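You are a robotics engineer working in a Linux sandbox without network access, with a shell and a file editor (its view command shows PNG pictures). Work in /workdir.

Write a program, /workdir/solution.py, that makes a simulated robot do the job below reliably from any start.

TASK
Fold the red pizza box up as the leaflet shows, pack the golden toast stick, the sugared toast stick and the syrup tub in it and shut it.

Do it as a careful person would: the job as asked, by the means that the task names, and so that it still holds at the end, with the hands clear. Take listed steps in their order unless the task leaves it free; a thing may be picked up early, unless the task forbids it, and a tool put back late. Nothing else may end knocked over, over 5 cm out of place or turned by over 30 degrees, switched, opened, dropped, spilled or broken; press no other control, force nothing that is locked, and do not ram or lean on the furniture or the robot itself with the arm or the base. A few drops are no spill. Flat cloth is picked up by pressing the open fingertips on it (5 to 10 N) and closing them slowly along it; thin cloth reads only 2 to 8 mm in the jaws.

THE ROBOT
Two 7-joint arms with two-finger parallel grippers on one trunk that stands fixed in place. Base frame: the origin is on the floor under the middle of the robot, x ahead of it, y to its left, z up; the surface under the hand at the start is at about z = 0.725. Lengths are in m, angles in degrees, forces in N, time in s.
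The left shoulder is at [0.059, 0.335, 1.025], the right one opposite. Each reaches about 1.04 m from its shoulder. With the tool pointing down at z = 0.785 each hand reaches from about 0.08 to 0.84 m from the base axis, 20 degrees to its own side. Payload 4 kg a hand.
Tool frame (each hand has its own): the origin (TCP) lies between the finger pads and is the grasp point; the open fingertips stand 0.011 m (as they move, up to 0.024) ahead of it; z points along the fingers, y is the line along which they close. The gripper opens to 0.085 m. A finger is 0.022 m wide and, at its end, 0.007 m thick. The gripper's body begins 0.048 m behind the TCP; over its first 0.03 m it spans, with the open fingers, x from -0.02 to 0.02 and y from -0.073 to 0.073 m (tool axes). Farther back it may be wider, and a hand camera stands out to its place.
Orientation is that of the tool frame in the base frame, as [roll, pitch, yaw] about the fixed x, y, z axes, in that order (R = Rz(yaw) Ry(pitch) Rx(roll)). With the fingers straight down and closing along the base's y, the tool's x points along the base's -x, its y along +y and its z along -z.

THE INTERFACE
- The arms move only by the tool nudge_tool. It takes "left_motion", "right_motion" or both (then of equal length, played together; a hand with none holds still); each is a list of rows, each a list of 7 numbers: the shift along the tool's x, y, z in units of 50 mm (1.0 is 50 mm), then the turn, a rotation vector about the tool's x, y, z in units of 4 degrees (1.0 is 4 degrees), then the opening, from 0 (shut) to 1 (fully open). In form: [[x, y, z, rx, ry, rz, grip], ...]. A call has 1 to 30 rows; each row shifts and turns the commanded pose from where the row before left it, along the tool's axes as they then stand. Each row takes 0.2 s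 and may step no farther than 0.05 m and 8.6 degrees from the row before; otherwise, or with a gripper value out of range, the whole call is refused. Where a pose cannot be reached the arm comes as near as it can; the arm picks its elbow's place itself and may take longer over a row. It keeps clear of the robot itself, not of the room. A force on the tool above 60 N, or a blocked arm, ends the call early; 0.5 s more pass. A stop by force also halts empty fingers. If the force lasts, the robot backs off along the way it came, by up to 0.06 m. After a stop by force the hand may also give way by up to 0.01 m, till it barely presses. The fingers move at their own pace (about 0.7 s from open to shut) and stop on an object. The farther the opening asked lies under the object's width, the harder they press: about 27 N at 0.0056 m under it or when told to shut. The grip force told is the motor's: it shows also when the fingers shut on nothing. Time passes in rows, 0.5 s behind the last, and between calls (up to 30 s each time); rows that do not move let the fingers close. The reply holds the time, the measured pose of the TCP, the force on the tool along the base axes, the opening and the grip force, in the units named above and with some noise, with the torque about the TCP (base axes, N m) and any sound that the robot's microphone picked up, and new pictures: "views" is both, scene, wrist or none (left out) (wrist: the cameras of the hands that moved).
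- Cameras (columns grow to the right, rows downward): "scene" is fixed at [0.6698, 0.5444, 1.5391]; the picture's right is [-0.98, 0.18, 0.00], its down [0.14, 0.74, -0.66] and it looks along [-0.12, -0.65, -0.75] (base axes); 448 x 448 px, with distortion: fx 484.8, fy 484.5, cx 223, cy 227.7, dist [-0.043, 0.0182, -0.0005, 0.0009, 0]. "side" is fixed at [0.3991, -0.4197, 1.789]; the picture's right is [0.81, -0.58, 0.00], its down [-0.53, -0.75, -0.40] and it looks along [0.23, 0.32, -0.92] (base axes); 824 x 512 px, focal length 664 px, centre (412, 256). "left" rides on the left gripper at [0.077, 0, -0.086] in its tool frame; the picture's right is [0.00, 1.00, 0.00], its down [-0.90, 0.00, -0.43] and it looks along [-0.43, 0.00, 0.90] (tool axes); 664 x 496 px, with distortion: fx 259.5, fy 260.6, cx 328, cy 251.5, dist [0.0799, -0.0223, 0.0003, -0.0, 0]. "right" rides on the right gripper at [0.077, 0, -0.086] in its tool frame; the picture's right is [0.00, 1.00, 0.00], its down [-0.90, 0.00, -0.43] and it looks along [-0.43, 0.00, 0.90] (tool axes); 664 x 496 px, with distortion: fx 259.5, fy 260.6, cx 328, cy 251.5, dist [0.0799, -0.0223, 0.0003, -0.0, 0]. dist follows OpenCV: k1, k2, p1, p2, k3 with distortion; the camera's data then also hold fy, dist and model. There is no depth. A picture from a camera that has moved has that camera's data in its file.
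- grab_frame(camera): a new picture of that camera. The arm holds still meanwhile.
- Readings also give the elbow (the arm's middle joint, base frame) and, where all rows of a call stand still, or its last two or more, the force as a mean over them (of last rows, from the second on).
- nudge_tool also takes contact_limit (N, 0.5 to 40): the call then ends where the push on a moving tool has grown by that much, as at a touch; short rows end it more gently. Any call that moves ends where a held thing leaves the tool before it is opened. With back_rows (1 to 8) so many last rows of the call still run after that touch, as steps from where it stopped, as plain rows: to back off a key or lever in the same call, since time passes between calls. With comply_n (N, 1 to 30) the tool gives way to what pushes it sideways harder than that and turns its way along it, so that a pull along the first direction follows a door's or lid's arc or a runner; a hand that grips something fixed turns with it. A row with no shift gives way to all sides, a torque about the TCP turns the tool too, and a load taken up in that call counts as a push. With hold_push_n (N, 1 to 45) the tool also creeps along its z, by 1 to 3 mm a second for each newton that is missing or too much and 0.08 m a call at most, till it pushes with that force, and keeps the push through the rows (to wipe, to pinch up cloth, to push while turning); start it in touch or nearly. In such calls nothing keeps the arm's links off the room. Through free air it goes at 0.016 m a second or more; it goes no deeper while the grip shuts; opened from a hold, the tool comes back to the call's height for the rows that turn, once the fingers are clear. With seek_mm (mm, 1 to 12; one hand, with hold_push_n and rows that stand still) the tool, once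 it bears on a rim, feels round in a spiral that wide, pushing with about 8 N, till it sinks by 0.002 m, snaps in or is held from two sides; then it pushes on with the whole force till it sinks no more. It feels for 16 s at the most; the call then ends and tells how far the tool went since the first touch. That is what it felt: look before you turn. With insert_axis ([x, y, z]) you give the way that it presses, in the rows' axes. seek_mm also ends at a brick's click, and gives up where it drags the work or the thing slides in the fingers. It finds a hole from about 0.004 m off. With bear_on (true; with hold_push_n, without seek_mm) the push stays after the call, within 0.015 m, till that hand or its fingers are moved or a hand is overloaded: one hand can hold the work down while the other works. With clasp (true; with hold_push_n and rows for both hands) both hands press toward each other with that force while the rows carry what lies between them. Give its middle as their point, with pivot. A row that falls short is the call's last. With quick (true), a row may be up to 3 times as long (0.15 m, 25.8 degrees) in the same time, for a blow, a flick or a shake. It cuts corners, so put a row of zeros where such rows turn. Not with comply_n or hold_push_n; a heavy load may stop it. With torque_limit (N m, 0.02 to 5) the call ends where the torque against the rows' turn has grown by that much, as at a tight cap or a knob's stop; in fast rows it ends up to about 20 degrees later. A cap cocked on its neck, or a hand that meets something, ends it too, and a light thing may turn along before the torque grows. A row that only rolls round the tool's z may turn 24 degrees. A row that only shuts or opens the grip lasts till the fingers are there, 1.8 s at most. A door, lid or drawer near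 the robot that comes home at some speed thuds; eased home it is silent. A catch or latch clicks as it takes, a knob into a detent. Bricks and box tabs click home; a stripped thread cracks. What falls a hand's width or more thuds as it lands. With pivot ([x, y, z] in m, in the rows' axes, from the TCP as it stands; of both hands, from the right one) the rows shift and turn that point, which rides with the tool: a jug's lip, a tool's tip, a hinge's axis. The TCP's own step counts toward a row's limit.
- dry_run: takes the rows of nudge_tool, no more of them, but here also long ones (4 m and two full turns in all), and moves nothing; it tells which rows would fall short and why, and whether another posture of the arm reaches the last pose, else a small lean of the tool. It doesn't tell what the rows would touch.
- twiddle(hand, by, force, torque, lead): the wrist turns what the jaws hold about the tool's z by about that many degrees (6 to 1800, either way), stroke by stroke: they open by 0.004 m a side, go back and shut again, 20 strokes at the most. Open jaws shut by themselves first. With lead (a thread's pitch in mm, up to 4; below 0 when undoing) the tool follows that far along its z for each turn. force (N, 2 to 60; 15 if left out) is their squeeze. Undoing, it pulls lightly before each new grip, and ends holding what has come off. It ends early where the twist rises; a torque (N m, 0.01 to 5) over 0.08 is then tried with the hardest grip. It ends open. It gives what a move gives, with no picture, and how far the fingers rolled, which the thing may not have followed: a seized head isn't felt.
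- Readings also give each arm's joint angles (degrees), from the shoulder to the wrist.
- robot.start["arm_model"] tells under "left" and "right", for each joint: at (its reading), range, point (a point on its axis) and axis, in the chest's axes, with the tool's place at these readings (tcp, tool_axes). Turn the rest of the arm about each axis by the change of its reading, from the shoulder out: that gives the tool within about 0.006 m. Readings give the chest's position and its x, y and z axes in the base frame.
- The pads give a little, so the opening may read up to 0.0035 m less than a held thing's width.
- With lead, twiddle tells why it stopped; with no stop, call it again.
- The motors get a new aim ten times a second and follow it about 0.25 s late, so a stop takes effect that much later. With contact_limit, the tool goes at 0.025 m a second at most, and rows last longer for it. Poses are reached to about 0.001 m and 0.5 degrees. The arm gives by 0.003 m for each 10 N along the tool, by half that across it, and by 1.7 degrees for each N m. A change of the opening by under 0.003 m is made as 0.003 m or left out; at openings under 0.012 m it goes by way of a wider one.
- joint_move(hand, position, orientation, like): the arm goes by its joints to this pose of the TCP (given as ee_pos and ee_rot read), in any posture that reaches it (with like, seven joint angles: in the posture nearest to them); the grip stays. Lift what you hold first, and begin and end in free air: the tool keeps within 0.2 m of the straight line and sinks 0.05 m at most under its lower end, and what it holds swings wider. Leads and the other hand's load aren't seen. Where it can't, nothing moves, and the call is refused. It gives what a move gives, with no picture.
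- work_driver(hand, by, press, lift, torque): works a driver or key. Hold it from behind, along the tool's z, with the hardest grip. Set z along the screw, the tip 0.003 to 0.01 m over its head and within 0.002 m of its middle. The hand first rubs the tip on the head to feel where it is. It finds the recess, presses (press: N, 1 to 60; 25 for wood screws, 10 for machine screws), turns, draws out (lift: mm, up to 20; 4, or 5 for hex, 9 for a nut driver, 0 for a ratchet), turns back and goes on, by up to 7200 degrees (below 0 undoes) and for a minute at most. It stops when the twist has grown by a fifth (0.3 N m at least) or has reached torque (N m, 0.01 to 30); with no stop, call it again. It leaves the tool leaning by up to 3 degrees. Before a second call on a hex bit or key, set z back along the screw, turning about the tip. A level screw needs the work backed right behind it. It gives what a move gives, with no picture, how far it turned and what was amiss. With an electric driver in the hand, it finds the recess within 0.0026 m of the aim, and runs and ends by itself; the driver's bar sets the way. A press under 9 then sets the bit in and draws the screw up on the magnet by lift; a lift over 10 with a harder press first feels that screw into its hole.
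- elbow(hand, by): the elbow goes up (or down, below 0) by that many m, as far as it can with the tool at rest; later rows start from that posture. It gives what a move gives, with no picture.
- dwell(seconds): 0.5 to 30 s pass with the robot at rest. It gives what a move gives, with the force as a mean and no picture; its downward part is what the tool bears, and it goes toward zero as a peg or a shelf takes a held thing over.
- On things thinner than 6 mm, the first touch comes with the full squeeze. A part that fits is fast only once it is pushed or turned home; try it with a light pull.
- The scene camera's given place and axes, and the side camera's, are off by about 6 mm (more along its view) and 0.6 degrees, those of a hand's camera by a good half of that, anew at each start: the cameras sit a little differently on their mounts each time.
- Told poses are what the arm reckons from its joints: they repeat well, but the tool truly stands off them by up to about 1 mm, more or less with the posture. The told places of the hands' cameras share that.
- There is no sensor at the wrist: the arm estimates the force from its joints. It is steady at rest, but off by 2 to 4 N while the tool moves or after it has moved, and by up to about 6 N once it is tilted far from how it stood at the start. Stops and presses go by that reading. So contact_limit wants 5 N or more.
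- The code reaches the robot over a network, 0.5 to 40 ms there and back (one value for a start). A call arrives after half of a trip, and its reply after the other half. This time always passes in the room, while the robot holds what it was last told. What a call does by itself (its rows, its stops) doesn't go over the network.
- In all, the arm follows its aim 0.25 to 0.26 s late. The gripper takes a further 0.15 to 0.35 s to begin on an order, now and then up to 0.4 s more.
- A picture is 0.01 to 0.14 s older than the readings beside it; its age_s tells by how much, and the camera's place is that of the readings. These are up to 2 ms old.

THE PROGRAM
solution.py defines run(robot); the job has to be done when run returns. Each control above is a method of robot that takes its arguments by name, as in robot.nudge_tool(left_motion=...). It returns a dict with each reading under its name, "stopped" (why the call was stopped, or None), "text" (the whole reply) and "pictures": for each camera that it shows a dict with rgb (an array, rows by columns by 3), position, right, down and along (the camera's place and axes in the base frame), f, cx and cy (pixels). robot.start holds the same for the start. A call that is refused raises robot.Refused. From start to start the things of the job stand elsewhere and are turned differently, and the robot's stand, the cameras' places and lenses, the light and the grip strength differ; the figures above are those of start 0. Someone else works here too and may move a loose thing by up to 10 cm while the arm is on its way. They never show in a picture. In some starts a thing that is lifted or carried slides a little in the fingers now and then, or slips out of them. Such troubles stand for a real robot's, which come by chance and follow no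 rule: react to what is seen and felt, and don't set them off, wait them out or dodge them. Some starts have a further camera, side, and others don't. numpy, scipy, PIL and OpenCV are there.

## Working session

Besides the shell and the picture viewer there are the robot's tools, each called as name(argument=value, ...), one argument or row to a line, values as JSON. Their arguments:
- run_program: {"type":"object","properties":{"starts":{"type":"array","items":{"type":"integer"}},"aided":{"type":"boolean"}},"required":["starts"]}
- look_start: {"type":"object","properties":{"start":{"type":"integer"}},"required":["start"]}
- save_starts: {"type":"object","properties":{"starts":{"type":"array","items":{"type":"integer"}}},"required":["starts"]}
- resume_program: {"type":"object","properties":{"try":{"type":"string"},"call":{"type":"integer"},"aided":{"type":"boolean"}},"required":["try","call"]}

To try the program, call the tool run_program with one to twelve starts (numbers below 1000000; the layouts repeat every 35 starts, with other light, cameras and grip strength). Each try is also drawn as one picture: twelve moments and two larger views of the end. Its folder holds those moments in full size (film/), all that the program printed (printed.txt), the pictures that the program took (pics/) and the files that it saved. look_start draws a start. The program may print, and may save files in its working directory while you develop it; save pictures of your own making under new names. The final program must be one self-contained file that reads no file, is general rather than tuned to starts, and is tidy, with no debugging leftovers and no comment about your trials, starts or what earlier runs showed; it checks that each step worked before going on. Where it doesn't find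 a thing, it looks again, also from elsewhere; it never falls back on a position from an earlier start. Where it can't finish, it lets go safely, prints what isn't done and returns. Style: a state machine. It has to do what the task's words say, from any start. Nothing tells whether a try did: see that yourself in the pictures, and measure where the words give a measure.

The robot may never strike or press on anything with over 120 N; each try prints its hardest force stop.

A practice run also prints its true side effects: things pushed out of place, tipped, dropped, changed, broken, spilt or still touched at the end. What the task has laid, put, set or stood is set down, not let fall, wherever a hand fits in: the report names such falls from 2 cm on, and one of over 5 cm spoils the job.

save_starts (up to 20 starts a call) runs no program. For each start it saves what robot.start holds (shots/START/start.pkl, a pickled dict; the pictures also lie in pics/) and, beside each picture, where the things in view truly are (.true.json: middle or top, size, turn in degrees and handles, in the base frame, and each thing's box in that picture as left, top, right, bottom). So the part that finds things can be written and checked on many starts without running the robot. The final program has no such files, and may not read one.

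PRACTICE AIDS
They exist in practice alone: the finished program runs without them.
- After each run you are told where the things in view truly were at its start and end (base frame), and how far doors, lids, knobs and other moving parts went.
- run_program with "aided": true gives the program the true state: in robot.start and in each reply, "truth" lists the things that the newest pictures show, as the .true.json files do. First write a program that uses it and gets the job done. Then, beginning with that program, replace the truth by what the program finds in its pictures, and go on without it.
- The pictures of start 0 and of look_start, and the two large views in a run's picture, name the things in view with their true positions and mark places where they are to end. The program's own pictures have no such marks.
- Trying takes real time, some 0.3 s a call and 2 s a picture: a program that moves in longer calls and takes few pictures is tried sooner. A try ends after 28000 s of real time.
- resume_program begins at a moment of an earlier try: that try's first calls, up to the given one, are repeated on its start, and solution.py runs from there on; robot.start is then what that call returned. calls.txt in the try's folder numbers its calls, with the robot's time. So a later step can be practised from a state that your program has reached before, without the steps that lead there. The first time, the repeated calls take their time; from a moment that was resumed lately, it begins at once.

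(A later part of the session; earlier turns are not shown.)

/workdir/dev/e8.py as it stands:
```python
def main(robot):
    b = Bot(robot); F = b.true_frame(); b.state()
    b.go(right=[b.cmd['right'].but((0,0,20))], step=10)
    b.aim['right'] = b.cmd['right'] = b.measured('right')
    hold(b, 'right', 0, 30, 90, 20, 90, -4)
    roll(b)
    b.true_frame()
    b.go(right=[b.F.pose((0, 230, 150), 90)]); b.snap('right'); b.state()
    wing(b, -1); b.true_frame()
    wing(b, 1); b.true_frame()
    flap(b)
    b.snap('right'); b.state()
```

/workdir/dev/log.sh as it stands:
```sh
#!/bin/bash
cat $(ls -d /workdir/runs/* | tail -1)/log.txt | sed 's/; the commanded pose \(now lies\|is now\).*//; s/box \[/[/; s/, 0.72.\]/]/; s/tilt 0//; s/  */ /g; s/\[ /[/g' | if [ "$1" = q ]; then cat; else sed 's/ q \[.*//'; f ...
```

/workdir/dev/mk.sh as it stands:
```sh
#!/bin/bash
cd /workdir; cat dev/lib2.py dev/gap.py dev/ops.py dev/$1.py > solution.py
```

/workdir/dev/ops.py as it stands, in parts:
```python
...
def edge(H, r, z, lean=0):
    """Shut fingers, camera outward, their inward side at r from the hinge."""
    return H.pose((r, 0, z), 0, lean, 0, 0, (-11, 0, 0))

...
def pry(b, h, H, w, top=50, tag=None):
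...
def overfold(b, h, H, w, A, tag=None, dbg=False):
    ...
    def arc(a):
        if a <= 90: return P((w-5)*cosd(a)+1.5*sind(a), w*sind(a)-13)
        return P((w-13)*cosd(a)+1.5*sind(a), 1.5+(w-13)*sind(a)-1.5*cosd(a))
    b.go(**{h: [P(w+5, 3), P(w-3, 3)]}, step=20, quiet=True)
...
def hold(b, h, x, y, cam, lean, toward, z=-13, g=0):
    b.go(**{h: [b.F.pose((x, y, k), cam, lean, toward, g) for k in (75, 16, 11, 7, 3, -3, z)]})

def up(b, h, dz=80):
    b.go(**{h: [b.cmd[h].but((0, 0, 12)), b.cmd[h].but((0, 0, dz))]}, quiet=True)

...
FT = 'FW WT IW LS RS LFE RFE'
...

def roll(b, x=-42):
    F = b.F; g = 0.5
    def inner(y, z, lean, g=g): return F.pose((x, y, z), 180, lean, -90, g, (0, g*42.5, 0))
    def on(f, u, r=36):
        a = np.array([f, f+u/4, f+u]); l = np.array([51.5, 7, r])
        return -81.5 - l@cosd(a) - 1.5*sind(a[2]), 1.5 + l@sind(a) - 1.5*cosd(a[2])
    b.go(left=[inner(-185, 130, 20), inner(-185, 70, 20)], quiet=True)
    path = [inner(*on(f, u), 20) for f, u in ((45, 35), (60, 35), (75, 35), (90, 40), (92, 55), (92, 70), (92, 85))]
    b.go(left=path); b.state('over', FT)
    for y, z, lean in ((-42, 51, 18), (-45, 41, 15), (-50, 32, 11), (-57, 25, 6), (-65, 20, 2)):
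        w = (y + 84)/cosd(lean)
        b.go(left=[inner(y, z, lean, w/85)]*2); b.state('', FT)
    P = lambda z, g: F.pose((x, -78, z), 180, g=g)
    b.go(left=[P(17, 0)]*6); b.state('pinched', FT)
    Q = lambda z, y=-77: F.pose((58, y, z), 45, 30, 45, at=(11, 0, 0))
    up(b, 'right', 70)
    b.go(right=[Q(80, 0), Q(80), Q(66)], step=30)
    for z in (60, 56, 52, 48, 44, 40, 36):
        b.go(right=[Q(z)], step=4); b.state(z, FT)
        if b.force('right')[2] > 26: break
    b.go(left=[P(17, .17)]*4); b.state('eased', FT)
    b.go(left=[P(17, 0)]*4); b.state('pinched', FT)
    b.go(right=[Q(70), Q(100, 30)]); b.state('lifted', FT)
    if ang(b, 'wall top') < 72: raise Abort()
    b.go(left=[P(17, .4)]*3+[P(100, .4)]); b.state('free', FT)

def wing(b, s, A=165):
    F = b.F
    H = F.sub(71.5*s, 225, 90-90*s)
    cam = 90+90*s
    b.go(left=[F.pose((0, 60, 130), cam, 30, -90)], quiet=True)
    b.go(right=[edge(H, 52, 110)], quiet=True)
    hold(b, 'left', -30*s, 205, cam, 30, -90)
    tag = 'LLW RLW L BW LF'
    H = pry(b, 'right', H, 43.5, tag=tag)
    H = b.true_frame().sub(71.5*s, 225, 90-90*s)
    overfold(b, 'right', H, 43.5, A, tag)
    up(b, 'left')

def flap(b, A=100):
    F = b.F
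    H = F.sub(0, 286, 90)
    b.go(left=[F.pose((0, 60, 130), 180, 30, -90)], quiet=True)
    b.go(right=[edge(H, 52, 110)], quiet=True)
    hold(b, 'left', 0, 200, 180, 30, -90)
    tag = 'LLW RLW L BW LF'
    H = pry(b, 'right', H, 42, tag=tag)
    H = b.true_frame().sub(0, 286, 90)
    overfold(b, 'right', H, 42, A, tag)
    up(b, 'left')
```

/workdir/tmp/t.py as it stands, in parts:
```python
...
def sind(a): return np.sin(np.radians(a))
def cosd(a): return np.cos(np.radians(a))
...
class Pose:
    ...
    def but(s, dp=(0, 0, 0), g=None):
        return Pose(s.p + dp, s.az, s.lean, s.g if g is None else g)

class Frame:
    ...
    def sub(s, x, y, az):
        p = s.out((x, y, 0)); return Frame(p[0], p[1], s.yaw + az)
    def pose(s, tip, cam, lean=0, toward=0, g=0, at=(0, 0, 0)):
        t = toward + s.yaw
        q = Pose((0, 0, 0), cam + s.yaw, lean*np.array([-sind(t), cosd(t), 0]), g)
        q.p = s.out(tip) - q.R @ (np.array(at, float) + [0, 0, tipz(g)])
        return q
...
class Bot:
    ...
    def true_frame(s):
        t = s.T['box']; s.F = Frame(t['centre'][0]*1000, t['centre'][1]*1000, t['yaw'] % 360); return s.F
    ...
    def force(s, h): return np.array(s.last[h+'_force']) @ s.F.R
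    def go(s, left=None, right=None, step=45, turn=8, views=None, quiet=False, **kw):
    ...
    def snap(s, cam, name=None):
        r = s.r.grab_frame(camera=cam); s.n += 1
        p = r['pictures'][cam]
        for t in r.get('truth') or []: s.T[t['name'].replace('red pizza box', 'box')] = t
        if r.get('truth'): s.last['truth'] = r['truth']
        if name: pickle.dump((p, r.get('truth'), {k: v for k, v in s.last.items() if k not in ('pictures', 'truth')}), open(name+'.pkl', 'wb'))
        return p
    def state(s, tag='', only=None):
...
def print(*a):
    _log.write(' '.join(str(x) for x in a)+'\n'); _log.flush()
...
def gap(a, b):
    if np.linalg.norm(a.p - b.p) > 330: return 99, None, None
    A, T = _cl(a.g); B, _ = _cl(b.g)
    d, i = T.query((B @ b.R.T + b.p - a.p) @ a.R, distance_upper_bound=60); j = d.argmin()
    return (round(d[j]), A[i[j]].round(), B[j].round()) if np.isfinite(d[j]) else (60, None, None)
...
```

```bash
cd /workdir/tmp; cat ../dev/lib2.py ../dev/gap.py > t.py; cat >> t.py <<'EOF'
import builtins,sys; print=builtins.print
sys.path.insert(0,'/workdir/dev'); import kin
F=Frame(520,-180,180)
for ll in (0,10,15):
    L=F.pose((42,-78,17),0,ll,0,g=.15)
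    print(ll,[(c,l,t,min(gap(L,F.pose((-55,-77,z),c,l,t))[0] for z in (57,70))) for c,l,t in((90,10,150),(90,15,150),(90,20,160),(90,25,160),(90,30,160))])
for F in (Frame(520,-180,180),Frame(490,-275,180)):
  for h,P in (('left',F.pose((42,-78,17),0,15,0)),('right',F.pose((-55,-77,57),90,20,160))):
    q,e,_=kin.ik(h,P.p/1000,P.R,q3=-10); print(h,q.round(),round(e,1))
EOF
python t.py
```

```text
0 [(90, 10, 150, 2), (90, 15, 150, 2), (90, 20, 160, 1), (90, 25, 160, 5), (90, 30, 160, 13)]
10 [(90, 10, 150, 5), (90, 15, 150, 10), (90, 20, 160, 18), (90, 25, 160, 25), (90, 30, 160, 33)]
15 [(90, 10, 150, 16), (90, 15, 150, 21), (90, 20, 160, 29), (90, 25, 160, 35), (90, 30, 160, 43)]
left [ 42.  53. -18.  85.  41.  42.  98.] 0.0
right [  13.   61.  -10.   55.   -4.   80. -108.] 0.0
left [ 47.  61. -28.  68.  47.  56.  92.] 0.1
right [   4.   55.  -10.   70.   -2.   73. -100.] 0.0
```

```bash
cd /workdir; python - <<'EOF'
s=open('dev/ops.py').read()
s=s.replace("Q = lambda z, y=-77: F.pose((58, y, z), 45, 30, 45, at=(11, 0, 0))","Q = lambda z, y=-76: F.pose((-52, y, z), 90, 22, 160)")
s=s.replace("def roll(b, x=-42)","def roll(b, x=42)")
s=s.replace("def inner(y, z, lean, g=g): return F.pose((x, y, z), 180, lean, -90, g, (0, g*42.5, 0))","def inner(y, z, lean, g=g, side=0): return F.pose((x, y, z), 0, np.hypot(lean, side), np.degrees(np.arctan2(-lean, side)), g, (0, -g*42.5, 0))")
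s=s.replace("b.go(left=[inner(y, z, lean, w/85)]*2)","b.go(left=[inner(y, z, lean, w/85, 15*(1-lean/18))]*2)")
s=s.replace("P = lambda z, g: F.pose((x, -78, z), 180, g=g)\n    b.go(left=[P(17, 0)]*6)","P = lambda z, g: F.pose((x, -78, z), 0, 15, 0, g)\n    b.go(left=[P(17, 0)]*6)")
open('dev/ops.py','w').write(s)
EOF
dev/mk.sh e8
```

```text
(no output)
```

resume_program(
  try="runs/029_start26",
  call=73,
  aided=true,
)

```text
start 26: the program ran to its end; ended at 247 s after 42 calls; force stops 0; side effects: none; picture: runs/034_start26/film.png
truly, at the start (base frame, m): red pizza box middle [0.563, -0.149, 0.726], turned -177.0 degrees; golden toast stick middle [0.529, 0.118, 0.743], turned -84.0 degrees; red pizza box inside top [0.563, -0.151, 0.728], turned -177.0 degrees; sugared toast stick middle [0.589, 0.12, 0.743], turned -93.0 degrees; syrup tub middle [0.654, 0.122, 0.747], turned -88.0 degrees; purple straw middle [0.62, 0.3, 0.8], turned 0.0 degrees; yellow straw middle [0.67, 0.3, 0.8], turned 0.0 degrees; red pizza box back wall middle [0.567, -0.257, 0.726], turned to -0.0 degrees (shut 90.0, open 0.0); red pizza box left back ear middle [0.669, -0.252, 0.726], turned to 0.0 degrees (shut 90.0, open 0.0); green straw middle [0.72, 0.3, 0.8], turned 0.0 degrees; red pizza box lid middle [0.572, -0.358, 0.726], turned to 0.0 degrees (shut 90.0, open 0.0); red pizza box right back ear middle [0.465, -0.261, 0.726], turned to 0.0 degrees (shut 90.0, open 0.0); purple straw cap middle [0.605, 0.37, 0.735], turned -90.0 degrees; straw holder middle [0.67, 0.3, 0.741], turned 0.0 degrees; red pizza box left lid wing middle [0.664, -0.358, 0.726], turned to 0.0 degrees (shut 90.0, open 0.0); red pizza box left side middle [0.665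, -0.145, 0.726], turned to -0.0 degrees (shut 90.0, open 0.0)
truly, at the end (base frame, m): red pizza box middle [0.528, -0.182, 0.727], turned -177.0 degrees; golden toast stick middle [0.529, 0.118, 0.743], turned -84.0 degrees; red pizza box inside top [0.528, -0.184, 0.728], turned -177.0 degrees; sugared toast stick middle [0.589, 0.12, 0.743], turned -93.0 degrees; syrup tub middle [0.654, 0.122, 0.747], turned -88.0 degrees; red pizza box left lid wing middle [0.61, -0.39, 0.746], turned to 92.3 degrees (shut 90.0, open 0.0); red pizza box lid middle [0.538, -0.391, 0.726], turned to 0.0 degrees (shut 90.0, open 0.0); red pizza box back wall middle [0.533, -0.289, 0.727], turned to -0.0 degrees (shut 90.0, open 0.0); red pizza box left back ear middle [0.58, -0.26, 0.752], turned to 84.9 degrees (shut 90.0, open 0.0); red pizza box right lid wing middle [0.447, -0.399, 0.727], turned to 0.2 degrees (shut 90.0, open 0.0); red pizza box right back ear middle [0.483, -0.262, 0.752], turned to 91.4 degrees (shut 90.0, open 0.0); red pizza box lid flap middle [0.543, -0.488, 0.727], turned to 0.1 degrees (shut 90.0, open 0.0); red pizza box left side middle [0.604, -0.178, 0.752], turned to 89.3 degrees (shut 90.0, open 0.0); red pizza box right side middle [0.451, -0.186, 0.752], turned to 89.3 degrees (shut 90.0, open 0.0); red pizza box wall top middle [0.524, -0.103, 0.778], turned to 89.3 degrees (shut 90.0, open 0.0); red pizza box inner wall middle [0.524, -0.107, 0.752], turned to 89.8 degrees (shut 90.0, open 0.0)
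truly, parts that move: red pizza box back wall turns from 90 (shut) to 0 (open) degrees: -0 at the start, -1.6 to 0.3 on the way, -0 at the end; red pizza box left back ear turns from 90 (shut) to 0 (open) degrees: 0 at the start, 0 to 85 on the way, 84.9 at the end; red pizza box lid turns from 90 (shut) to 0 (open) degrees: 0 at the start, -0.3 to 0.1 on the way, 0 at the end; red pizza box right back ear turns from 90 (shut) to 0 (open) degrees: 0 at the start, 0 to 91.5 on the way, 91.4 at the end; red pizza box left lid wing turns from 90 (shut) to 0 (open) degrees: 0 at the start, 0 to 158.3 on the way, 92.3 at the end; red pizza box left side turns from 90 (shut) to 0 (open) degrees: -0 at the start, -0 to 89.3 on the way, 89.3 at the end; red pizza box right side turns from 90 (shut) to 0 (open) degrees: 83.2 at the start, 82.9 to 89.3 on the way, 89.3 at the end; red pizza box inner wall turns from 90 (shut) to 0 (open) degrees: 22.1 at the start, 22.1 to 123.2 on the way, 89.8 at the end
```

```bash
cd /workdir; dev/log.sh | tail -n +12
```

```text
[9] l tip [41.9 -66.7 30.9] err [-0. 3.7 7.3] 0.4 F [-1.5 1.1 12.8] w 34.4
 [0.526, -0.181] -177.0 RFE=90 WT=20 IW=112 FW=89 RS=84 LS=84 LFE=90
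[10] l tip [42. -68.2 29.4] err [0.2 6. 9.7] 0.8 F [0. 2.4 15.6] w 31.2
 [0.526, -0.181] -177.0 RFE=90 WT=25 IW=114 FW=89 RS=84 LS=84 LFE=90
[11] l tip [42. -72.1 24. ] err [0.1 5.7 6.9] 0.5 F [-0.1 5. 12.9] w 24.0
 pinched [0.527, -0.18] -177.0 RFE=90 WT=37 IW=116 FW=90 RS=86 LS=86 LFE=90
[13] r tip [-52.5 -75.9 66.8] err [-0.5 0. 0.8] 0.2 F [-1.2 0.3 0.7] w 0.0
[14] r tip [-52.4 -75.6 60.4] err [-0.4 0.3 0.4] 0.1 F [-1.4 0.8 0.3] w 0.0
 60 [0.527, -0.18] -177.0 RFE=90 IW=120 WT=59 FW=90 LFE=90 RS=88 LS=88
[15] r tip [-52.6 -75.8 58. ] err [-0.6 0.2 2. ] 0.1 F [-1.1 1.1 3. ] w 0.0
 56 [0.527, -0.18] -177.0 RFE=90 IW=120 WT=60 FW=90 LFE=90 RS=88 LS=88
[16] r tip [-52.6 -75.8 57.4] err [-0.6 0.2 5.4] 0.2 F [0.7 2.1 8.2] w 0.0
 52 [0.527, -0.18] -177.0 RFE=90 IW=120 WT=60 FW=90 LFE=90 RS=88 LS=88
[17] r tip [-52.6 -76. 57.1] err [-0.7 0. 9.1] 0.2 F [2.8 2.9 14.8] w 0.0
 48 [0.527, -0.18] -177.0 RFE=90 IW=119 WT=60 FW=90 LFE=90 RS=88 LS=88
[18] r tip [-52.7 -76.1 56.9] err [-0.7 -0.1 12.9] 0.3 F [3.1 2.5 19.4] w 0.0
 44 [0.527, -0.18] -177.0 RFE=90 IW=119 WT=60 FW=90 LFE=90 RS=88 LS=88
[19] r tip [-52.8 -76.4 56.8] err [-0.8 -0.3 16.8] 0.4 F [5.1 3.3 25.9] w 0.0
 40 [0.527, -0.18] -177.0 RFE=90 IW=119 WT=61 FW=90 LFE=90 RS=88 LS=88
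[20] r tip [-52.9 -76.5 56.5] err [-0.9 -0.4 20.5] 0.5 F [7.2 4.5 32.5] w 0.0
 36 [0.527, -0.18] -177.0 tilt 1 RFE=90 IW=117 WT=63 FW=90 LFE=90 RS=88 LS=88
 !! ['heard: click, click']
[21] l tip [42.3 -78.8 16.7] err [0.4 -0.7 -0.4] 0.4 F [-1.8 -0.5 2.3] w 14.4
 eased [0.527, -0.18] -177.0 tilt 1 RFE=90 LFE=90 WT=91 IW=90 FW=90 RS=89 LS=89
[22] l tip [41.6 -78.9 16.6] err [-0.3 -0.8 -0.5] 0.4 F [-2.1 -3.1 2.5] w 9.6
 pinched [0.528, -0.18] -177.0 RFE=90 LFE=90 FW=90 IW=90 WT=91 RS=89 LS=89
[23] r tip [-51.9 30.3 100.4] err [0.1 0.3 0.4] 0.1 F [-2.1 -0.1 0.7] w 0.0
 lifted [0.528, -0.181] -177.0 RFE=90 FW=90 IW=90 WT=91 RS=89 LFE=90 LS=89
[24] l tip [41.8 -78.4 98.7] err [-0.2 -0.3 -1.2] 0.3 F [-1.5 -1.9 0.9] w 34.4
 free [0.528, -0.181] -177.0 WT=89 RFE=90 LS=89 IW=90 FW=89 RS=89 LFE=90
[25] r tip [-0.6 230.3 150.3] err [-0.6 0.3 0.3] 0.2 F [0.3 -0.3 -0.7] w 0.0
 [0.528, -0.181] -177.0 WT=89 RFE=90 IW=90 FW=89 RS=89 L=-0 LS=89 RBE=91 LF=0 LLW=0 RLW=0
[29] l tip [30. 206.6 3.2] err [0. 1.3 16.1] 0.6 F [2.1 -6.3 18.7] w 0.0
[31] l tip [30.8 209. 3.2] err [5.9 3.7 16. ] 1.0 F [7.4 -5.4 19.6] w 0.0
[31] r tip [-124.9 226.6 3.6] err [-10.3 1.4 4.6] 1.6 F [-17.6 1.6 0.7] w 0.0
 shift 0.9 r 30.6
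[32] r tip [-112.3 226.7 31.3] err [-8.7 1.5 7.9] 1.3 F [-13.1 2.9 6.1] w 0.0
 pried [0.528, -0.184] -177.0 L=0 LLW=46 RLW=0 BW=-0 LF=0
 shift 1.4
 sprung [0.528, -0.184] -177.0 L=0 LLW=19 RLW=0 BW=-0 LF=0
 GAP 35 4 [-60. -16. -85.] [-19. -63. -54.]
[35] r tip [-55. 224.9 14.3] err [-1.6 -0. 3.5] 0.3 F [-2. -0.5 4.5] w 0.0
 165 [0.528, -0.184] -177.0 LLW=157 L=0 RLW=0 BW=-0 LF=0
 GAP 36 4 [-60. -16. -85.] [-19. -63. -54.]
[36] r tip [-54.8 225. 13.8] err [-1.4 0.1 3. ] 0.3 F [-2.1 -0.6 3.7] w 0.0
 waited [0.528, -0.184] -177.0 LLW=158 L=0 RLW=0 BW=-0 LF=0
 GAP 37 4 [-60. -16. -85.] [-19. -63. -54.]
 released [0.528, -0.184] -177.0 L=0 RLW=0 LLW=92 BW=-0 LF=0
 !! ['left hand out of reach, approached as far as the arm can: row 4 (row 4: joint 4 at its end (1 is at the shoulder); short by 0.011 m and 0.0 degrees)']
[47.0, 84.8, -28.8, 1.4, 9.0, 71.2, -48.0] [-57.6, 40.2, -65.3, 117.3, 46.2, 53.8, 150.0]
ABORT
```

```bash
cd /workdir; python - <<'EOF'
s=open('dev/ops.py').read()
s=s.replace("def roll(b, x=42):","def roll(b, goal, x=42):")
s=s.replace("    b.go(left=[P(17, .4)]*3+[P(100, .4)]); b.state('free', FT)","    F = goal; b.go(left=[P(18, 0)], step=25, turn=5); b.state('carried', FT)\n    b.go(left=[P(18, .4)]*3+[P(100, .4)]); b.state('free', FT)")
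s=s.replace("return P((w-13)*cosd(a)+1.5*sind(a), 1.5+(w-13)*sind(a)-1.5*cosd(a))","return edge(H, (w-13)*cosd(a)+1.5*sind(a), 1.5+(w-13)*sind(a)-1.5*cosd(a), np.interp(a, [100, 150], [0, 8]))")
a=s.index("def wing("); e=s.index("def flap(")
s=s[:a]+'''def wing(b, s, A=168):
    F = b.F
    H = F.sub(71.5*s, 205, 90-90*s)
    cam = 90+90*s; to = -90 if s > 0 else -65
    b.go(left=[F.pose((0, 60, 130), cam, 30, to)], quiet=True)
    b.go(right=[edge(H, 52, 110)], quiet=True)
    hold(b, 'left', -40*s, 192, cam, 30, to, -20)
    tag = 'LLW RLW L BW LF'
    H = pry(b, 'right', H, 43.5, tag=tag)
    H = b.true_frame().sub(71.5*s, 205, 90-90*s)
    overfold(b, 'right', H, 43.5, A, tag)
    up(b, 'left')

'''+s[e:]
s=s.replace("hold(b, 'left', 0, 200, 180, 30, -90)","hold(b, 'left', 0, 170, 180, 30, -75, -20)").replace("F.pose((0, 60, 130), 180, 30, -90)","F.pose((0, 100, 130), 180, 30, -75)")
s=s.replace("for z in (60, 56, 52, 48, 44, 40, 36):","for z in (60, 52, 44, 38, 34):").replace("b.force('right')[2] > 26","b.force('right')[2] > 28")
open('dev/ops.py','w').write(s)
s=open('dev/e8.py').read()
s=s.replace("roll(b)","roll(b, Frame(500, -150, 180))")
open('dev/e8.py','w').write(s)
EOF
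dev/mk.sh e8
```

```text
(no output)
```

resume_program(
  try="runs/029_start26",
  call=73,
  aided=true,
)

```text
start 26: the program ran to its end; ended at 302 s after 65 calls; force stops 0; side effects: none; picture: runs/035_start26/film.png
truly, at the start (base frame, m): red pizza box middle [0.563, -0.149, 0.726], turned -177.0 degrees; golden toast stick middle [0.529, 0.118, 0.743], turned -84.0 degrees; red pizza box inside top [0.563, -0.151, 0.728], turned -177.0 degrees; sugared toast stick middle [0.589, 0.12, 0.743], turned -93.0 degrees; syrup tub middle [0.654, 0.122, 0.747], turned -88.0 degrees; purple straw middle [0.62, 0.3, 0.8], turned 0.0 degrees; yellow straw middle [0.67, 0.3, 0.8], turned 0.0 degrees; red pizza box back wall middle [0.567, -0.257, 0.726], turned to -0.0 degrees (shut 90.0, open 0.0); red pizza box left back ear middle [0.669, -0.252, 0.726], turned to 0.0 degrees (shut 90.0, open 0.0); green straw middle [0.72, 0.3, 0.8], turned 0.0 degrees; red pizza box lid middle [0.572, -0.358, 0.726], turned to 0.0 degrees (shut 90.0, open 0.0); red pizza box right back ear middle [0.465, -0.261, 0.726], turned to 0.0 degrees (shut 90.0, open 0.0); purple straw cap middle [0.605, 0.37, 0.735], turned -90.0 degrees; straw holder middle [0.67, 0.3, 0.741], turned 0.0 degrees; red pizza box left lid wing middle [0.664, -0.358, 0.726], turned to 0.0 degrees (shut 90.0, open 0.0); red pizza box left side middle [0.665, -0.145, 0.726], turned to -0.0 degrees (shut 90.0, open 0.0)
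truly, at the end (base frame, m): red pizza box middle [0.509, -0.155, 0.727], turned -180.0 degrees; golden toast stick middle [0.529, 0.118, 0.743], turned -84.0 degrees; red pizza box inside top [0.509, -0.157, 0.728], turned -180.0 degrees; sugared toast stick middle [0.589, 0.12, 0.743], turned -93.0 degrees; syrup tub middle [0.654, 0.122, 0.747], turned -88.0 degrees; red pizza box lid flap middle [0.51, -0.453, 0.744], turned to 55.4 degrees (shut 90.0, open 0.0); red pizza box back wall middle [0.51, -0.262, 0.727], turned to -0.0 degrees (shut 90.0, open 0.0); red pizza box lid middle [0.51, -0.364, 0.726], turned to 0.0 degrees (shut 90.0, open 0.0); red pizza box right lid wing middle [0.44, -0.368, 0.746], turned to 95.8 degrees (shut 90.0, open 0.0); red pizza box right back ear middle [0.461, -0.233, 0.753], turned to 91.3 degrees (shut 90.0, open 0.0); red pizza box left back ear middle [0.558, -0.236, 0.753], turned to 84.8 degrees (shut 90.0, open 0.0); red pizza box left lid wing middle [0.58, -0.368, 0.746], turned to 93.9 degrees (shut 90.0, open 0.0); red pizza box right side middle [0.432, -0.155, 0.752], turned to 88.3 degrees (shut 90.0, open 0.0); red pizza box left side middle [0.587, -0.155, 0.752], turned to 88.3 degrees (shut 90.0, open 0.0); red pizza box wall top middle [0.509, -0.077, 0.779], turned to 69.8 degrees (shut 90.0, open 0.0); red pizza box inner wall middle [0.509, -0.08, 0.755], turned to 108.9 degrees (shut 90.0, open 0.0)
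truly, parts that move: red pizza box back wall turns from 90 (shut) to 0 (open) degrees: -0 at the start, -1.4 to 0.3 on the way, -0 at the end; red pizza box left back ear turns from 90 (shut) to 0 (open) degrees: 0 at the start, 0 to 85 on the way, 84.8 at the end; red pizza box lid turns from 90 (shut) to 0 (open) degrees: 0 at the start, -0.3 to 0.2 on the way, 0 at the end; red pizza box right back ear turns from 90 (shut) to 0 (open) degrees: 0 at the start, 0 to 91.5 on the way, 91.3 at the end; red pizza box left lid wing turns from 90 (shut) to 0 (open) degrees: 0 at the start, 0 to 161.2 on the way, 93.9 at the end; red pizza box left side turns from 90 (shut) to 0 (open) degrees: -0 at the start, -0 to 88.6 on the way, 88.3 at the end; red pizza box right side turns from 90 (shut) to 0 (open) degrees: 83.2 at the start, 82.9 to 88.6 on the way, 88.3 at the end; red pizza box inner wall turns from 90 (shut) to 0 (open) degrees: 22.1 at the start, 22.1 to 123.2 on the way, 108.9 at the end
```

```bash
cd /workdir; dev/log.sh | tail -n +26
```

```text
 38 [0.527, -0.18] -177.0 tilt 1 RFE=90 IW=119 WT=61 FW=90 LFE=90 RS=88 LS=88
[18] l tip [42.1 -78.6 16.8] err [0.1 -0.6 -0.2] 0.3 F [-1.2 -1.1 2.2] w 14.4
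 eased [0.528, -0.18] -177.0 tilt 1 RFE=90 IW=108 LFE=90 WT=70 FW=90 RS=88 LS=88
[19] l tip [42.1 -79.3 16.4] err [0.1 -1.3 -0.6] 0.1 F [-1.4 -3.2 1.9] w 9.6
 pinched [0.529, -0.18] -177.0 RFE=90 LFE=90 IW=106 FW=90 WT=75 RS=89 LS=89
[20] r tip [-52.4 30.1 100.9] err [-0.5 0.1 0.9] 0.4 F [-1.5 0.4 1.2] w 0.0
 lifted [0.528, -0.181] -177.0 RFE=90 IW=106 FW=90 WT=74 RS=88 LFE=90 LS=88
[21] l tip [63.1 -113.9 17.6] err [0.8 -1.4 -0.4] 0.3 F [-1.6 -0.8 1.6] w 9.2
 carried [0.502, -0.149] -180.0 RFE=90 IW=106 FW=90 WT=74 RS=88 LFE=90 LS=88
[22] l tip [62.7 -113.4 99.6] err [0.5 -0.9 -0.3] 0.2 F [-1.8 -0.2 0.4] w 34.4
 free [0.503, -0.149] -180.0 WT=72 RFE=90 IW=107 FW=90 LS=88 RS=88 LFE=90
[23] r tip [-0.7 230. 150.8] err [-0.8 -0. 0.8] 0.4 F [0.8 0.9 -0.5] w 0.0
 [0.503, -0.149] -180.0 WT=72 RFE=90 IW=107 FW=90 RS=88 L=0 LS=88 RBE=91 LF=0 LLW=0 RLW=0 LBE=85
[27] l tip [39.4 194.5 4.8] err [-0.5 2.1 24.6] 1.1 F [2.8 -8.7 30.3] w 0.0
[29] l tip [39.3 195.4 4.7] err [3.9 3. 24.5] 1.1 F [7.9 -11.6 32.3] w 0.0
[29] r tip [-126.2 206.3 4.2] err [-11.4 1.3 5.2] 1.9 F [-17. 2.6 0.1] w 0.0
 shift 2.2 r 29.3
[30] r tip [-114.4 206.4 30.8] err [-10.2 1.4 8.4] 1.7 F [-13.6 0.5 5.7] w 0.0
 pried [0.504, -0.154] -180.0 LLW=45 L=0 RLW=0 BW=-0 LF=0
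 shift 1.6
 sprung [0.504, -0.154] -180.0 LLW=19 L=0 RLW=0 BW=-0 LF=0
[33] r tip [-54.4 205.4 11.2] err [-1.5 0.4 3.5] 0.3 F [-2.4 -0.5 3.8] w 0.0
 168 [0.504, -0.154] -180.0 LLW=160 L=0 RLW=0 BW=-0 LF=0
[34] r tip [-54.4 205.5 10.9] err [-1.5 0.5 3.2] 0.3 F [-2.4 -0.3 3.3] w 0.0
 waited [0.504, -0.154] -180.0 LLW=161 L=0 RLW=0 BW=-0 LF=0
 released [0.504, -0.154] -180.0 L=0 RLW=0 LLW=94 BW=-0 LF=0
[39] l tip [-42. 195. 2.6] err [-1.9 2.6 22.4] 1.2 F [3.8 -7.2 24.6] w 0.0
[41] l tip [-42.2 195.1 2.9] err [-10.9 2.5 22.5] 2.1 F [-7.5 -0.4 19.7] w 0.0
[41] r tip [123.2 205.8 0.2] err [8.7 0.8 1.2] 1.2 F [18.7 -0.8 10.8] w 0.0
 shift -0.8 r 32.3
[42] r tip [113.2 206.7 23.9] err [10. 1.6 -0.8] 1.7 F [19.3 -0.6 5.7] w 0.0
 pried [0.508, -0.156] -180.0 LLW=94 RLW=34 L=0 BW=-0 LF=0
 shift -2.6
 sprung [0.508, -0.156] -180.0 LLW=94 L=0 RLW=12 BW=-0 LF=0
[45] r tip [52. 205.6 9.3] err [-0.8 0.6 1.5] 0.2 F [0. -0.3 5.4] w 0.0
 168 [0.511, -0.156] -180.0 RLW=163 LLW=94 L=0 BW=-0 LF=0
[46] r tip [51.9 205.6 8.9] err [-0.9 0.6 1.1] 0.1 F [-0. 0.3 4.7] w 0.0
 waited [0.511, -0.156] -180.0 RLW=164 LLW=94 L=0 BW=-0 LF=0
 released [0.511, -0.156] -180.0 LLW=94 L=0 BW=-0 RLW=96 LF=0
[52] l tip [-0.9 173.4 3.9] err [-1. 3. 23.7] 1.1 F [4.8 -8.5 26.8] w 0.0
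[54] l tip [-1. 173.5 3.9] err [-1.1 2.5 23.7] 1.1 F [5. -10.3 28. ] w 0.0
[54] r tip [-0.5 343.2 0.2] err [-0.4 15.6 1.2] 1.5 F [-1. 21.2 2.9] w 0.0
 shift 6.2 r 23.8
[55] r tip [-0.9 337.1 22.9] err [-0.7 17.9 4.7] 1.8 F [0.3 22.3 9.9] w 0.0
 pried [0.51, -0.157] -180.0 LF=32 L=0 BW=-0 RLW=96 LLW=94
 shift 0.9
 sprung [0.51, -0.157] -180.0 LF=12 L=0 BW=-0 RLW=96 LLW=94
[58] r tip [-0.2 295.6 29. ] err [-0.2 2.1 -1.3] 0.2 F [-1. 4.3 0.2] w 0.0
 100 [0.51, -0.157] -180.0 LF=97 L=0 BW=-0 RLW=96 LLW=94
[59] r tip [-0.1 295.4 29.1] err [-0.1 1.9 -1.2] 0.2 F [-0.9 4.1 0.2] w 0.0
 waited [0.51, -0.158] -180.0 LF=98 L=0 BW=-0 RLW=96 LLW=94
 released [0.511, -0.158] -180.0 L=0 BW=-0 RLW=96 LF=56 LLW=94
 [0.509, -0.155] -180.0 LF=55 BW=-0 L=0 RLW=96 RBE=91 LLW=94 RS=88 LS=88 WT=70 IW=109 FW=90 RFE=90
```

```bash
cd /workdir; cat >> dev/ops.py <<'EOF'

LT = 'BW L LF LLW RLW WT'
def raise_back(b):
    F = b.F
    P = lambda y, z, l=20: F.pose((0, y, z), 90, l, 90, 0, (-11, 0, 0))
    b.go(left=[F.pose((0, 10, 130), 180, 30, -90)], right=[P(325, 100)], quiet=True)
    hold(b, 'left', 0, 10, 180, 30, -90, -8)
    b.go(right=[P(318, 12), P(291, 12)], step=25); b.state('touch', LT)
    def arc(a): return P(81.5 + np.interp(a, [0, 20, 50], [209.5, 199, 190])*cosd(a) + np.interp(a, [0, 40], [0, 4])*sind(a), 12*max(0, 1-a/20) + np.interp(a, [0, 20, 50], [170, 160, 180])*sind(a))
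    for a in ((5, 10), (15, 20), (30, 40), (50, 60, 70), (80, 90, 98)):
        b.go(right=[arc(k) for k in a], step=25); b.state(a[-1], LT)
    b.r.dwell(seconds=3)
    b.go(right=[arc(k) for k in (90, 75, 60, 45)]+[P(240, 150), P(240, 220)]); b.state('released', LT)
    up(b, 'left', 120)

def shut(b):
    F = b.F; lam = 32
    U = lambda y, z, l=lam: F.pose((0, y, z), 180, l, 90, 1, (0, -46, 0))
    S = lambda y, z, l: F.pose((0, y, z), -90, l, -90, 0, (-11, 0, 0))
    b.go(left=[S(-95, 110, 35), S(-95, 42, 35), S(-84, 42, 35)], right=[U(235, 220), U(225, 135)], step=30); b.state('ready', LT)
    for aa in ((55, 65, 75), (85, 92)):
        b.go(right=[U(81.5+180*cosd(a)+14*sind(a), 180*sind(a)-14*cosd(a)) for a in aa], step=25); b.state(aa[-1], LT)
    def on(e, r, l=lam): return U(81.5-r*cosd(e)+np.interp(e, [30, 90], [2, 8])*sind(e), 53+r*sind(e)+2*cosd(e), l)
    for e, r in ((85, 100), (75, 72), (62, 66), (50, 67), (42, 68), (34, 69), (27, 70), (20, 71)):
        b.go(right=[on(e, r)], step=12); b.state(e, LT)
    b.go(left=[S(-115, 45, 35), S(-112, 66, 0)], step=25); b.state('front', LT)
    for y, z in ((-98, 66), (-90, 62), (-82, 59), (-74, 58), (-68, 58)):
        b.go(left=[S(y, z, 0)]); b.state(y, LT)
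    for e in (15, 10, 6):
        b.go(right=[on(e, 76, lam-(20-e)*.8)]); b.state(e, LT)
    b.go(left=[S(-110, 62, 0)]); b.state('away', LT)
    for e in (0, -5):
        b.go(right=[on(e, 76, 18)]); b.state(e, LT)
    b.r.dwell(seconds=4)
    b.go(right=[b.cmd['right'].but(F.R @ (0, 10, 30)), b.cmd['right'].but(F.R @ (0, 30, 130))], step=10); b.state('free', LT)
    b.r.dwell(seconds=10)
    b.snap('right'); b.state()
EOF
cat > dev/e11.py <<'EOF'
def main(robot):
    b = Bot(robot); F = b.true_frame(); b.state()
    b.go(left=[F.pose((0, -200, 150), 180, 30, -90)], right=[F.pose((0, 100, 130), 90)], quiet=True)
    b.go(right=[F.pose((0, -77, z), 90) for z in (90, 62, 58)], quiet=True)
    for z in (50, 44, 38, 34):
        b.go(right=[F.pose((0, -77, z), 90)], step=4); b.state(z, 'WT IW FW')
        if 'click' in b.last['text']: break
    up(b, 'right', 90)
    b.go(right=[F.pose((0, 250, 130), 90)], quiet=True)
    b.true_frame()
    raise_back(b)
    b.snap('scene'); b.state(); b.true_frame()
    shut(b)
EOF
dev/mk.sh e11; tail -1 runs/035_start26/calls.txt
```

```text
138 302.2 s grab_frame
```

```bash
cd /workdir; ls; ls dev; cat dev/mk.sh; cat dev/lib2.py
```

```text
dev
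pics
runs
shots
solution.py
start0
tmp
tools_list.py
cam.py
clear.py
e1.py
e10.py
e11.py
e2.py
e3.py
e4.py
e5.py
e6.py
e7.py
e8.py
e9.py
fitk.py
gap.py
hand.py
kin.py
lib0.py
lib1.py
lib2.py
log.sh
mk.sh
ops.py
sheet.py
topdown.py
#!/bin/bash
cd /workdir; cat dev/lib2.py dev/gap.py dev/ops.py dev/$1.py > solution.py
import re, numpy as np, cv2, pickle, time
from scipy.spatial.transform import Rotation as Rot

def rpy(v): return Rot.from_euler('xyz', v, degrees=True).as_matrix()
def Rz(a): return Rot.from_euler('z', a, degrees=True).as_matrix()
def Ry(a): return Rot.from_euler('y', a, degrees=True).as_matrix()
def Rx(a): return Rot.from_euler('x', a, degrees=True).as_matrix()
def sind(a): return np.sin(np.radians(a))
def cosd(a): return np.cos(np.radians(a))
def wrap(a, mid=0): return (a - mid + 180) % 360 - 180 + mid
DOWN = np.diag([-1., 1., -1.])
np.set_printoptions(precision=4, suppress=True, linewidth=160)
HANDS = ('left', 'right')
MID = {'left': 330., 'right': 30.}
TABLE = 725.

def tipz(g):
    return 24.2 - 57 + np.sqrt(57**2 - (g*42.5 - 6)**2)

class Pose:
    """TCP place (mm, base frame), camera azimuth, lean (rotation vector, degrees) and opening."""
    def __init__(s, p, az, lean, g):
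        s.p, s.az, s.lean, s.g = np.array(p, float), float(az), np.array(lean, float), float(g)
        s.R = Rot.from_rotvec(s.lean, degrees=True).as_matrix() @ Rz(s.az - 180) @ DOWN
    @staticmethod
    def of(p, R, g, mid):
        u = -R[:, 2]; ax = np.cross([0, 0, 1], u); n = np.linalg.norm(ax)
        lean = ax/max(n, 1e-9)*np.degrees(np.arctan2(n, u[2]))
        x = Rot.from_rotvec(-lean, degrees=True).apply(R[:, 0])
        return Pose(p, wrap(np.degrees(np.arctan2(x[1], x[0])), mid), lean, g)
    def mix(s, o, t):
        return Pose(s.p + (o.p - s.p)*t, s.az + (o.az - s.az)*t, s.lean + (o.lean - s.lean)*t, o.g)
    def but(s, dp=(0, 0, 0), g=None):
        return Pose(s.p + dp, s.az, s.lean, s.g if g is None else g)

class Frame:
    def __init__(s, x, y, yaw):
        s.o = np.array([x, y, TABLE]); s.yaw = yaw; s.R = Rz(yaw)
    def out(s, p): return s.o + np.asarray(p, float) @ s.R.T
    def into(s, p): return (np.asarray(p, float) - s.o) @ s.R
    def sub(s, x, y, az):
        p = s.out((x, y, 0)); return Frame(p[0], p[1], s.yaw + az)
    def pose(s, tip, cam, lean=0, toward=0, g=0, at=(0, 0, 0)):
        t = toward + s.yaw
        q = Pose((0, 0, 0), cam + s.yaw, lean*np.array([-sind(t), cosd(t), 0]), g)
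        q.p = s.out(tip) - q.R @ (np.array(at, float) + [0, 0, tipz(g)])
        return q
WORLD = Frame(0, 0, 0)

class Abort(Exception): pass
def run(robot):
    try: main(robot)
    except Abort: print('ABORT')
    except Exception:
        import traceback; print(traceback.format_exc())

class Bot:
    def __init__(s, robot):
        s.r = robot
        s.last = robot.start
        s.cmd = {h: s.measured(h, float(np.clip(s.last[h+'_gripper_width']/0.085, 0, 1))) for h in HANDS}
        s.aim = dict(s.cmd)
        s.F = WORLD
        s.T = {}; s.n = 0
        s.note()
    def note(s):
        for t in s.last.get('truth') or []: s.T[t['name'].replace('red pizza box', 'box')] = t
    def true_frame(s):
        t = s.T['box']; s.F = Frame(t['centre'][0]*1000, t['centre'][1]*1000, t['yaw'] % 360); return s.F
    def measured(s, h, g=None):
        return Pose.of(np.array(s.last[h+'_ee_pos'])*1000, rpy(s.last[h+'_ee_rot']), s.cmd[h].g if g is None else g, MID[h])
    def tip(s, h, at=(0, 0, 0)):
        q = s.measured(h)
        return s.F.into(q.p + q.R @ (np.array(at, float) + [0, 0, tipz(q.g)]))
    def force(s, h): return np.array(s.last[h+'_force']) @ s.F.R
    def go(s, left=None, right=None, step=45, turn=8, views=None, quiet=False, **kw):
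        moved = [h for h, w in (('left', left), ('right', right)) if w]
        W = [w or [s.cmd[h]] for h, w in zip(HANDS, (left, right))]
        todo = [[Pose(t.p, wrap(t.az, MID[h]), t.lean, t.g) for h, t in ((h, w[min(k, len(w)-1)]) for h, w in zip(HANDS, W))]
                for k in range(max(map(len, W)))]
        goal = todo[-1]
        while todo:
            path = [[s.aim[h] for h in HANDS]]
            for tg in todo:
                cur = path[-1]
                m = max(max(np.linalg.norm(t.p - a.p)/step, np.hypot(np.linalg.norm(t.lean - a.lean), t.az - a.az)/turn*1.05) for a, t in zip(cur, tg))
                m = max(1, int(np.ceil(m - 1e-6)))
                path += [[a.mix(t, (i+1)/m) for a, t in zip(cur, tg)] for i in range(m)]
            n = min(30, len(path)-1)
            gp = min((gap(*path[i]) for i in sorted({*range(1, n+1, 3), n})), key=lambda v: v[0])
            if gp[0] < 18: print('   GAP', s.n+1, *gp)
            rows = {h+'_motion': [[float(x) for x in (*(a[j].R.T @ (c[j].p - a[j].p)/50), *(Rot.from_matrix(a[j].R.T @ c[j].R).as_rotvec(degrees=True)/4), c[j].g)]
                                  for a, c in zip(path[:n], path[1:])] for j, h in enumerate(HANDS)}
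            if views and n == len(path)-1: rows['views'] = views
            s.last = s.r.nudge_tool(**rows, **kw); s.n += 1
            s.check()
            s.aim = dict(zip(HANDS, path[n])); todo = path[n+1:]
            if s.last['stopped']:
                k = int(re.search(r'row (\d+)', s.last['text']).group(1))
                s.aim = {h: s.measured(h, q.g) for h, q in zip(HANDS, path[min(k, n)])}
                if 'left the tool' in s.last['stopped']: todo = path[min(k, n):]
                else:
                    goal = [s.aim[h] if h in moved else s.cmd[h] for h in HANDS]; break
        s.note()
        s.cmd = dict(zip(HANDS, goal))
        if not quiet:
            for h in moved: s.show(h, s.cmd[h])
        return s.last
    def show(s, h, t):
        q = s.measured(h)
        print(f'[{s.n}]', h[0], 'tip', s.tip(h).round(1), 'err', ((q.p-t.p)@s.F.R).round(1), round(np.degrees(Rot.from_matrix(q.R.T@t.R).magnitude()),1), 'F', s.force(h).round(1), 'w', round(s.last[h+'_gripper_width']*1000, 1), 'q', np.round(s.last[h+'_joint angles']).astype(int).tolist())
    def check(s):
        extra = [l for l in s.last['text'].split('\n') if l and not l.startswith(('t:', 'left_', 'right_', 'chest', 'left joints', 'right joints', 'hardest', 'stops so'))]
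        extra = [l for l in extra if 'as much as was asked' not in l]
        if extra: print('   !!', extra)
        if 'out of reach' in s.last['text'] or 'leant' in s.last['text'] or 'blocked' in s.last['text']:
            print(s.last['left_joint angles'], s.last['right_joint angles']); raise Abort()
    def snap(s, cam, name=None):
        r = s.r.grab_frame(camera=cam); s.n += 1
        p = r['pictures'][cam]
        for t in r.get('truth') or []: s.T[t['name'].replace('red pizza box', 'box')] = t
        if r.get('truth'): s.last['truth'] = r['truth']
        if name: pickle.dump((p, r.get('truth'), {k: v for k, v in s.last.items() if k not in ('pictures', 'truth')}), open(name+'.pkl', 'wb'))
        return p
    def state(s, tag='', only=None):
        out = []
        for t in s.last.get('truth') or []:
            n = t['name'].replace('red pizza box', '').strip()
            if 'now' in t: out.append(f"{''.join(w[0] for w in n.split()).upper()}={t['now']:.0f}")
            if n == '': out.insert(0, f"box {t['centre']} {t['yaw']} tilt {t['tilt']}")
        if only: out = [o for o in out if o.startswith('box') or o.split('=')[0] in only.split()]
        print('   ', tag, ' '.join(out))

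_log = open('log.txt', 'w')
def print(*a):
    _log.write(' '.join(str(x) for x in a)+'\n'); _log.flush()
```

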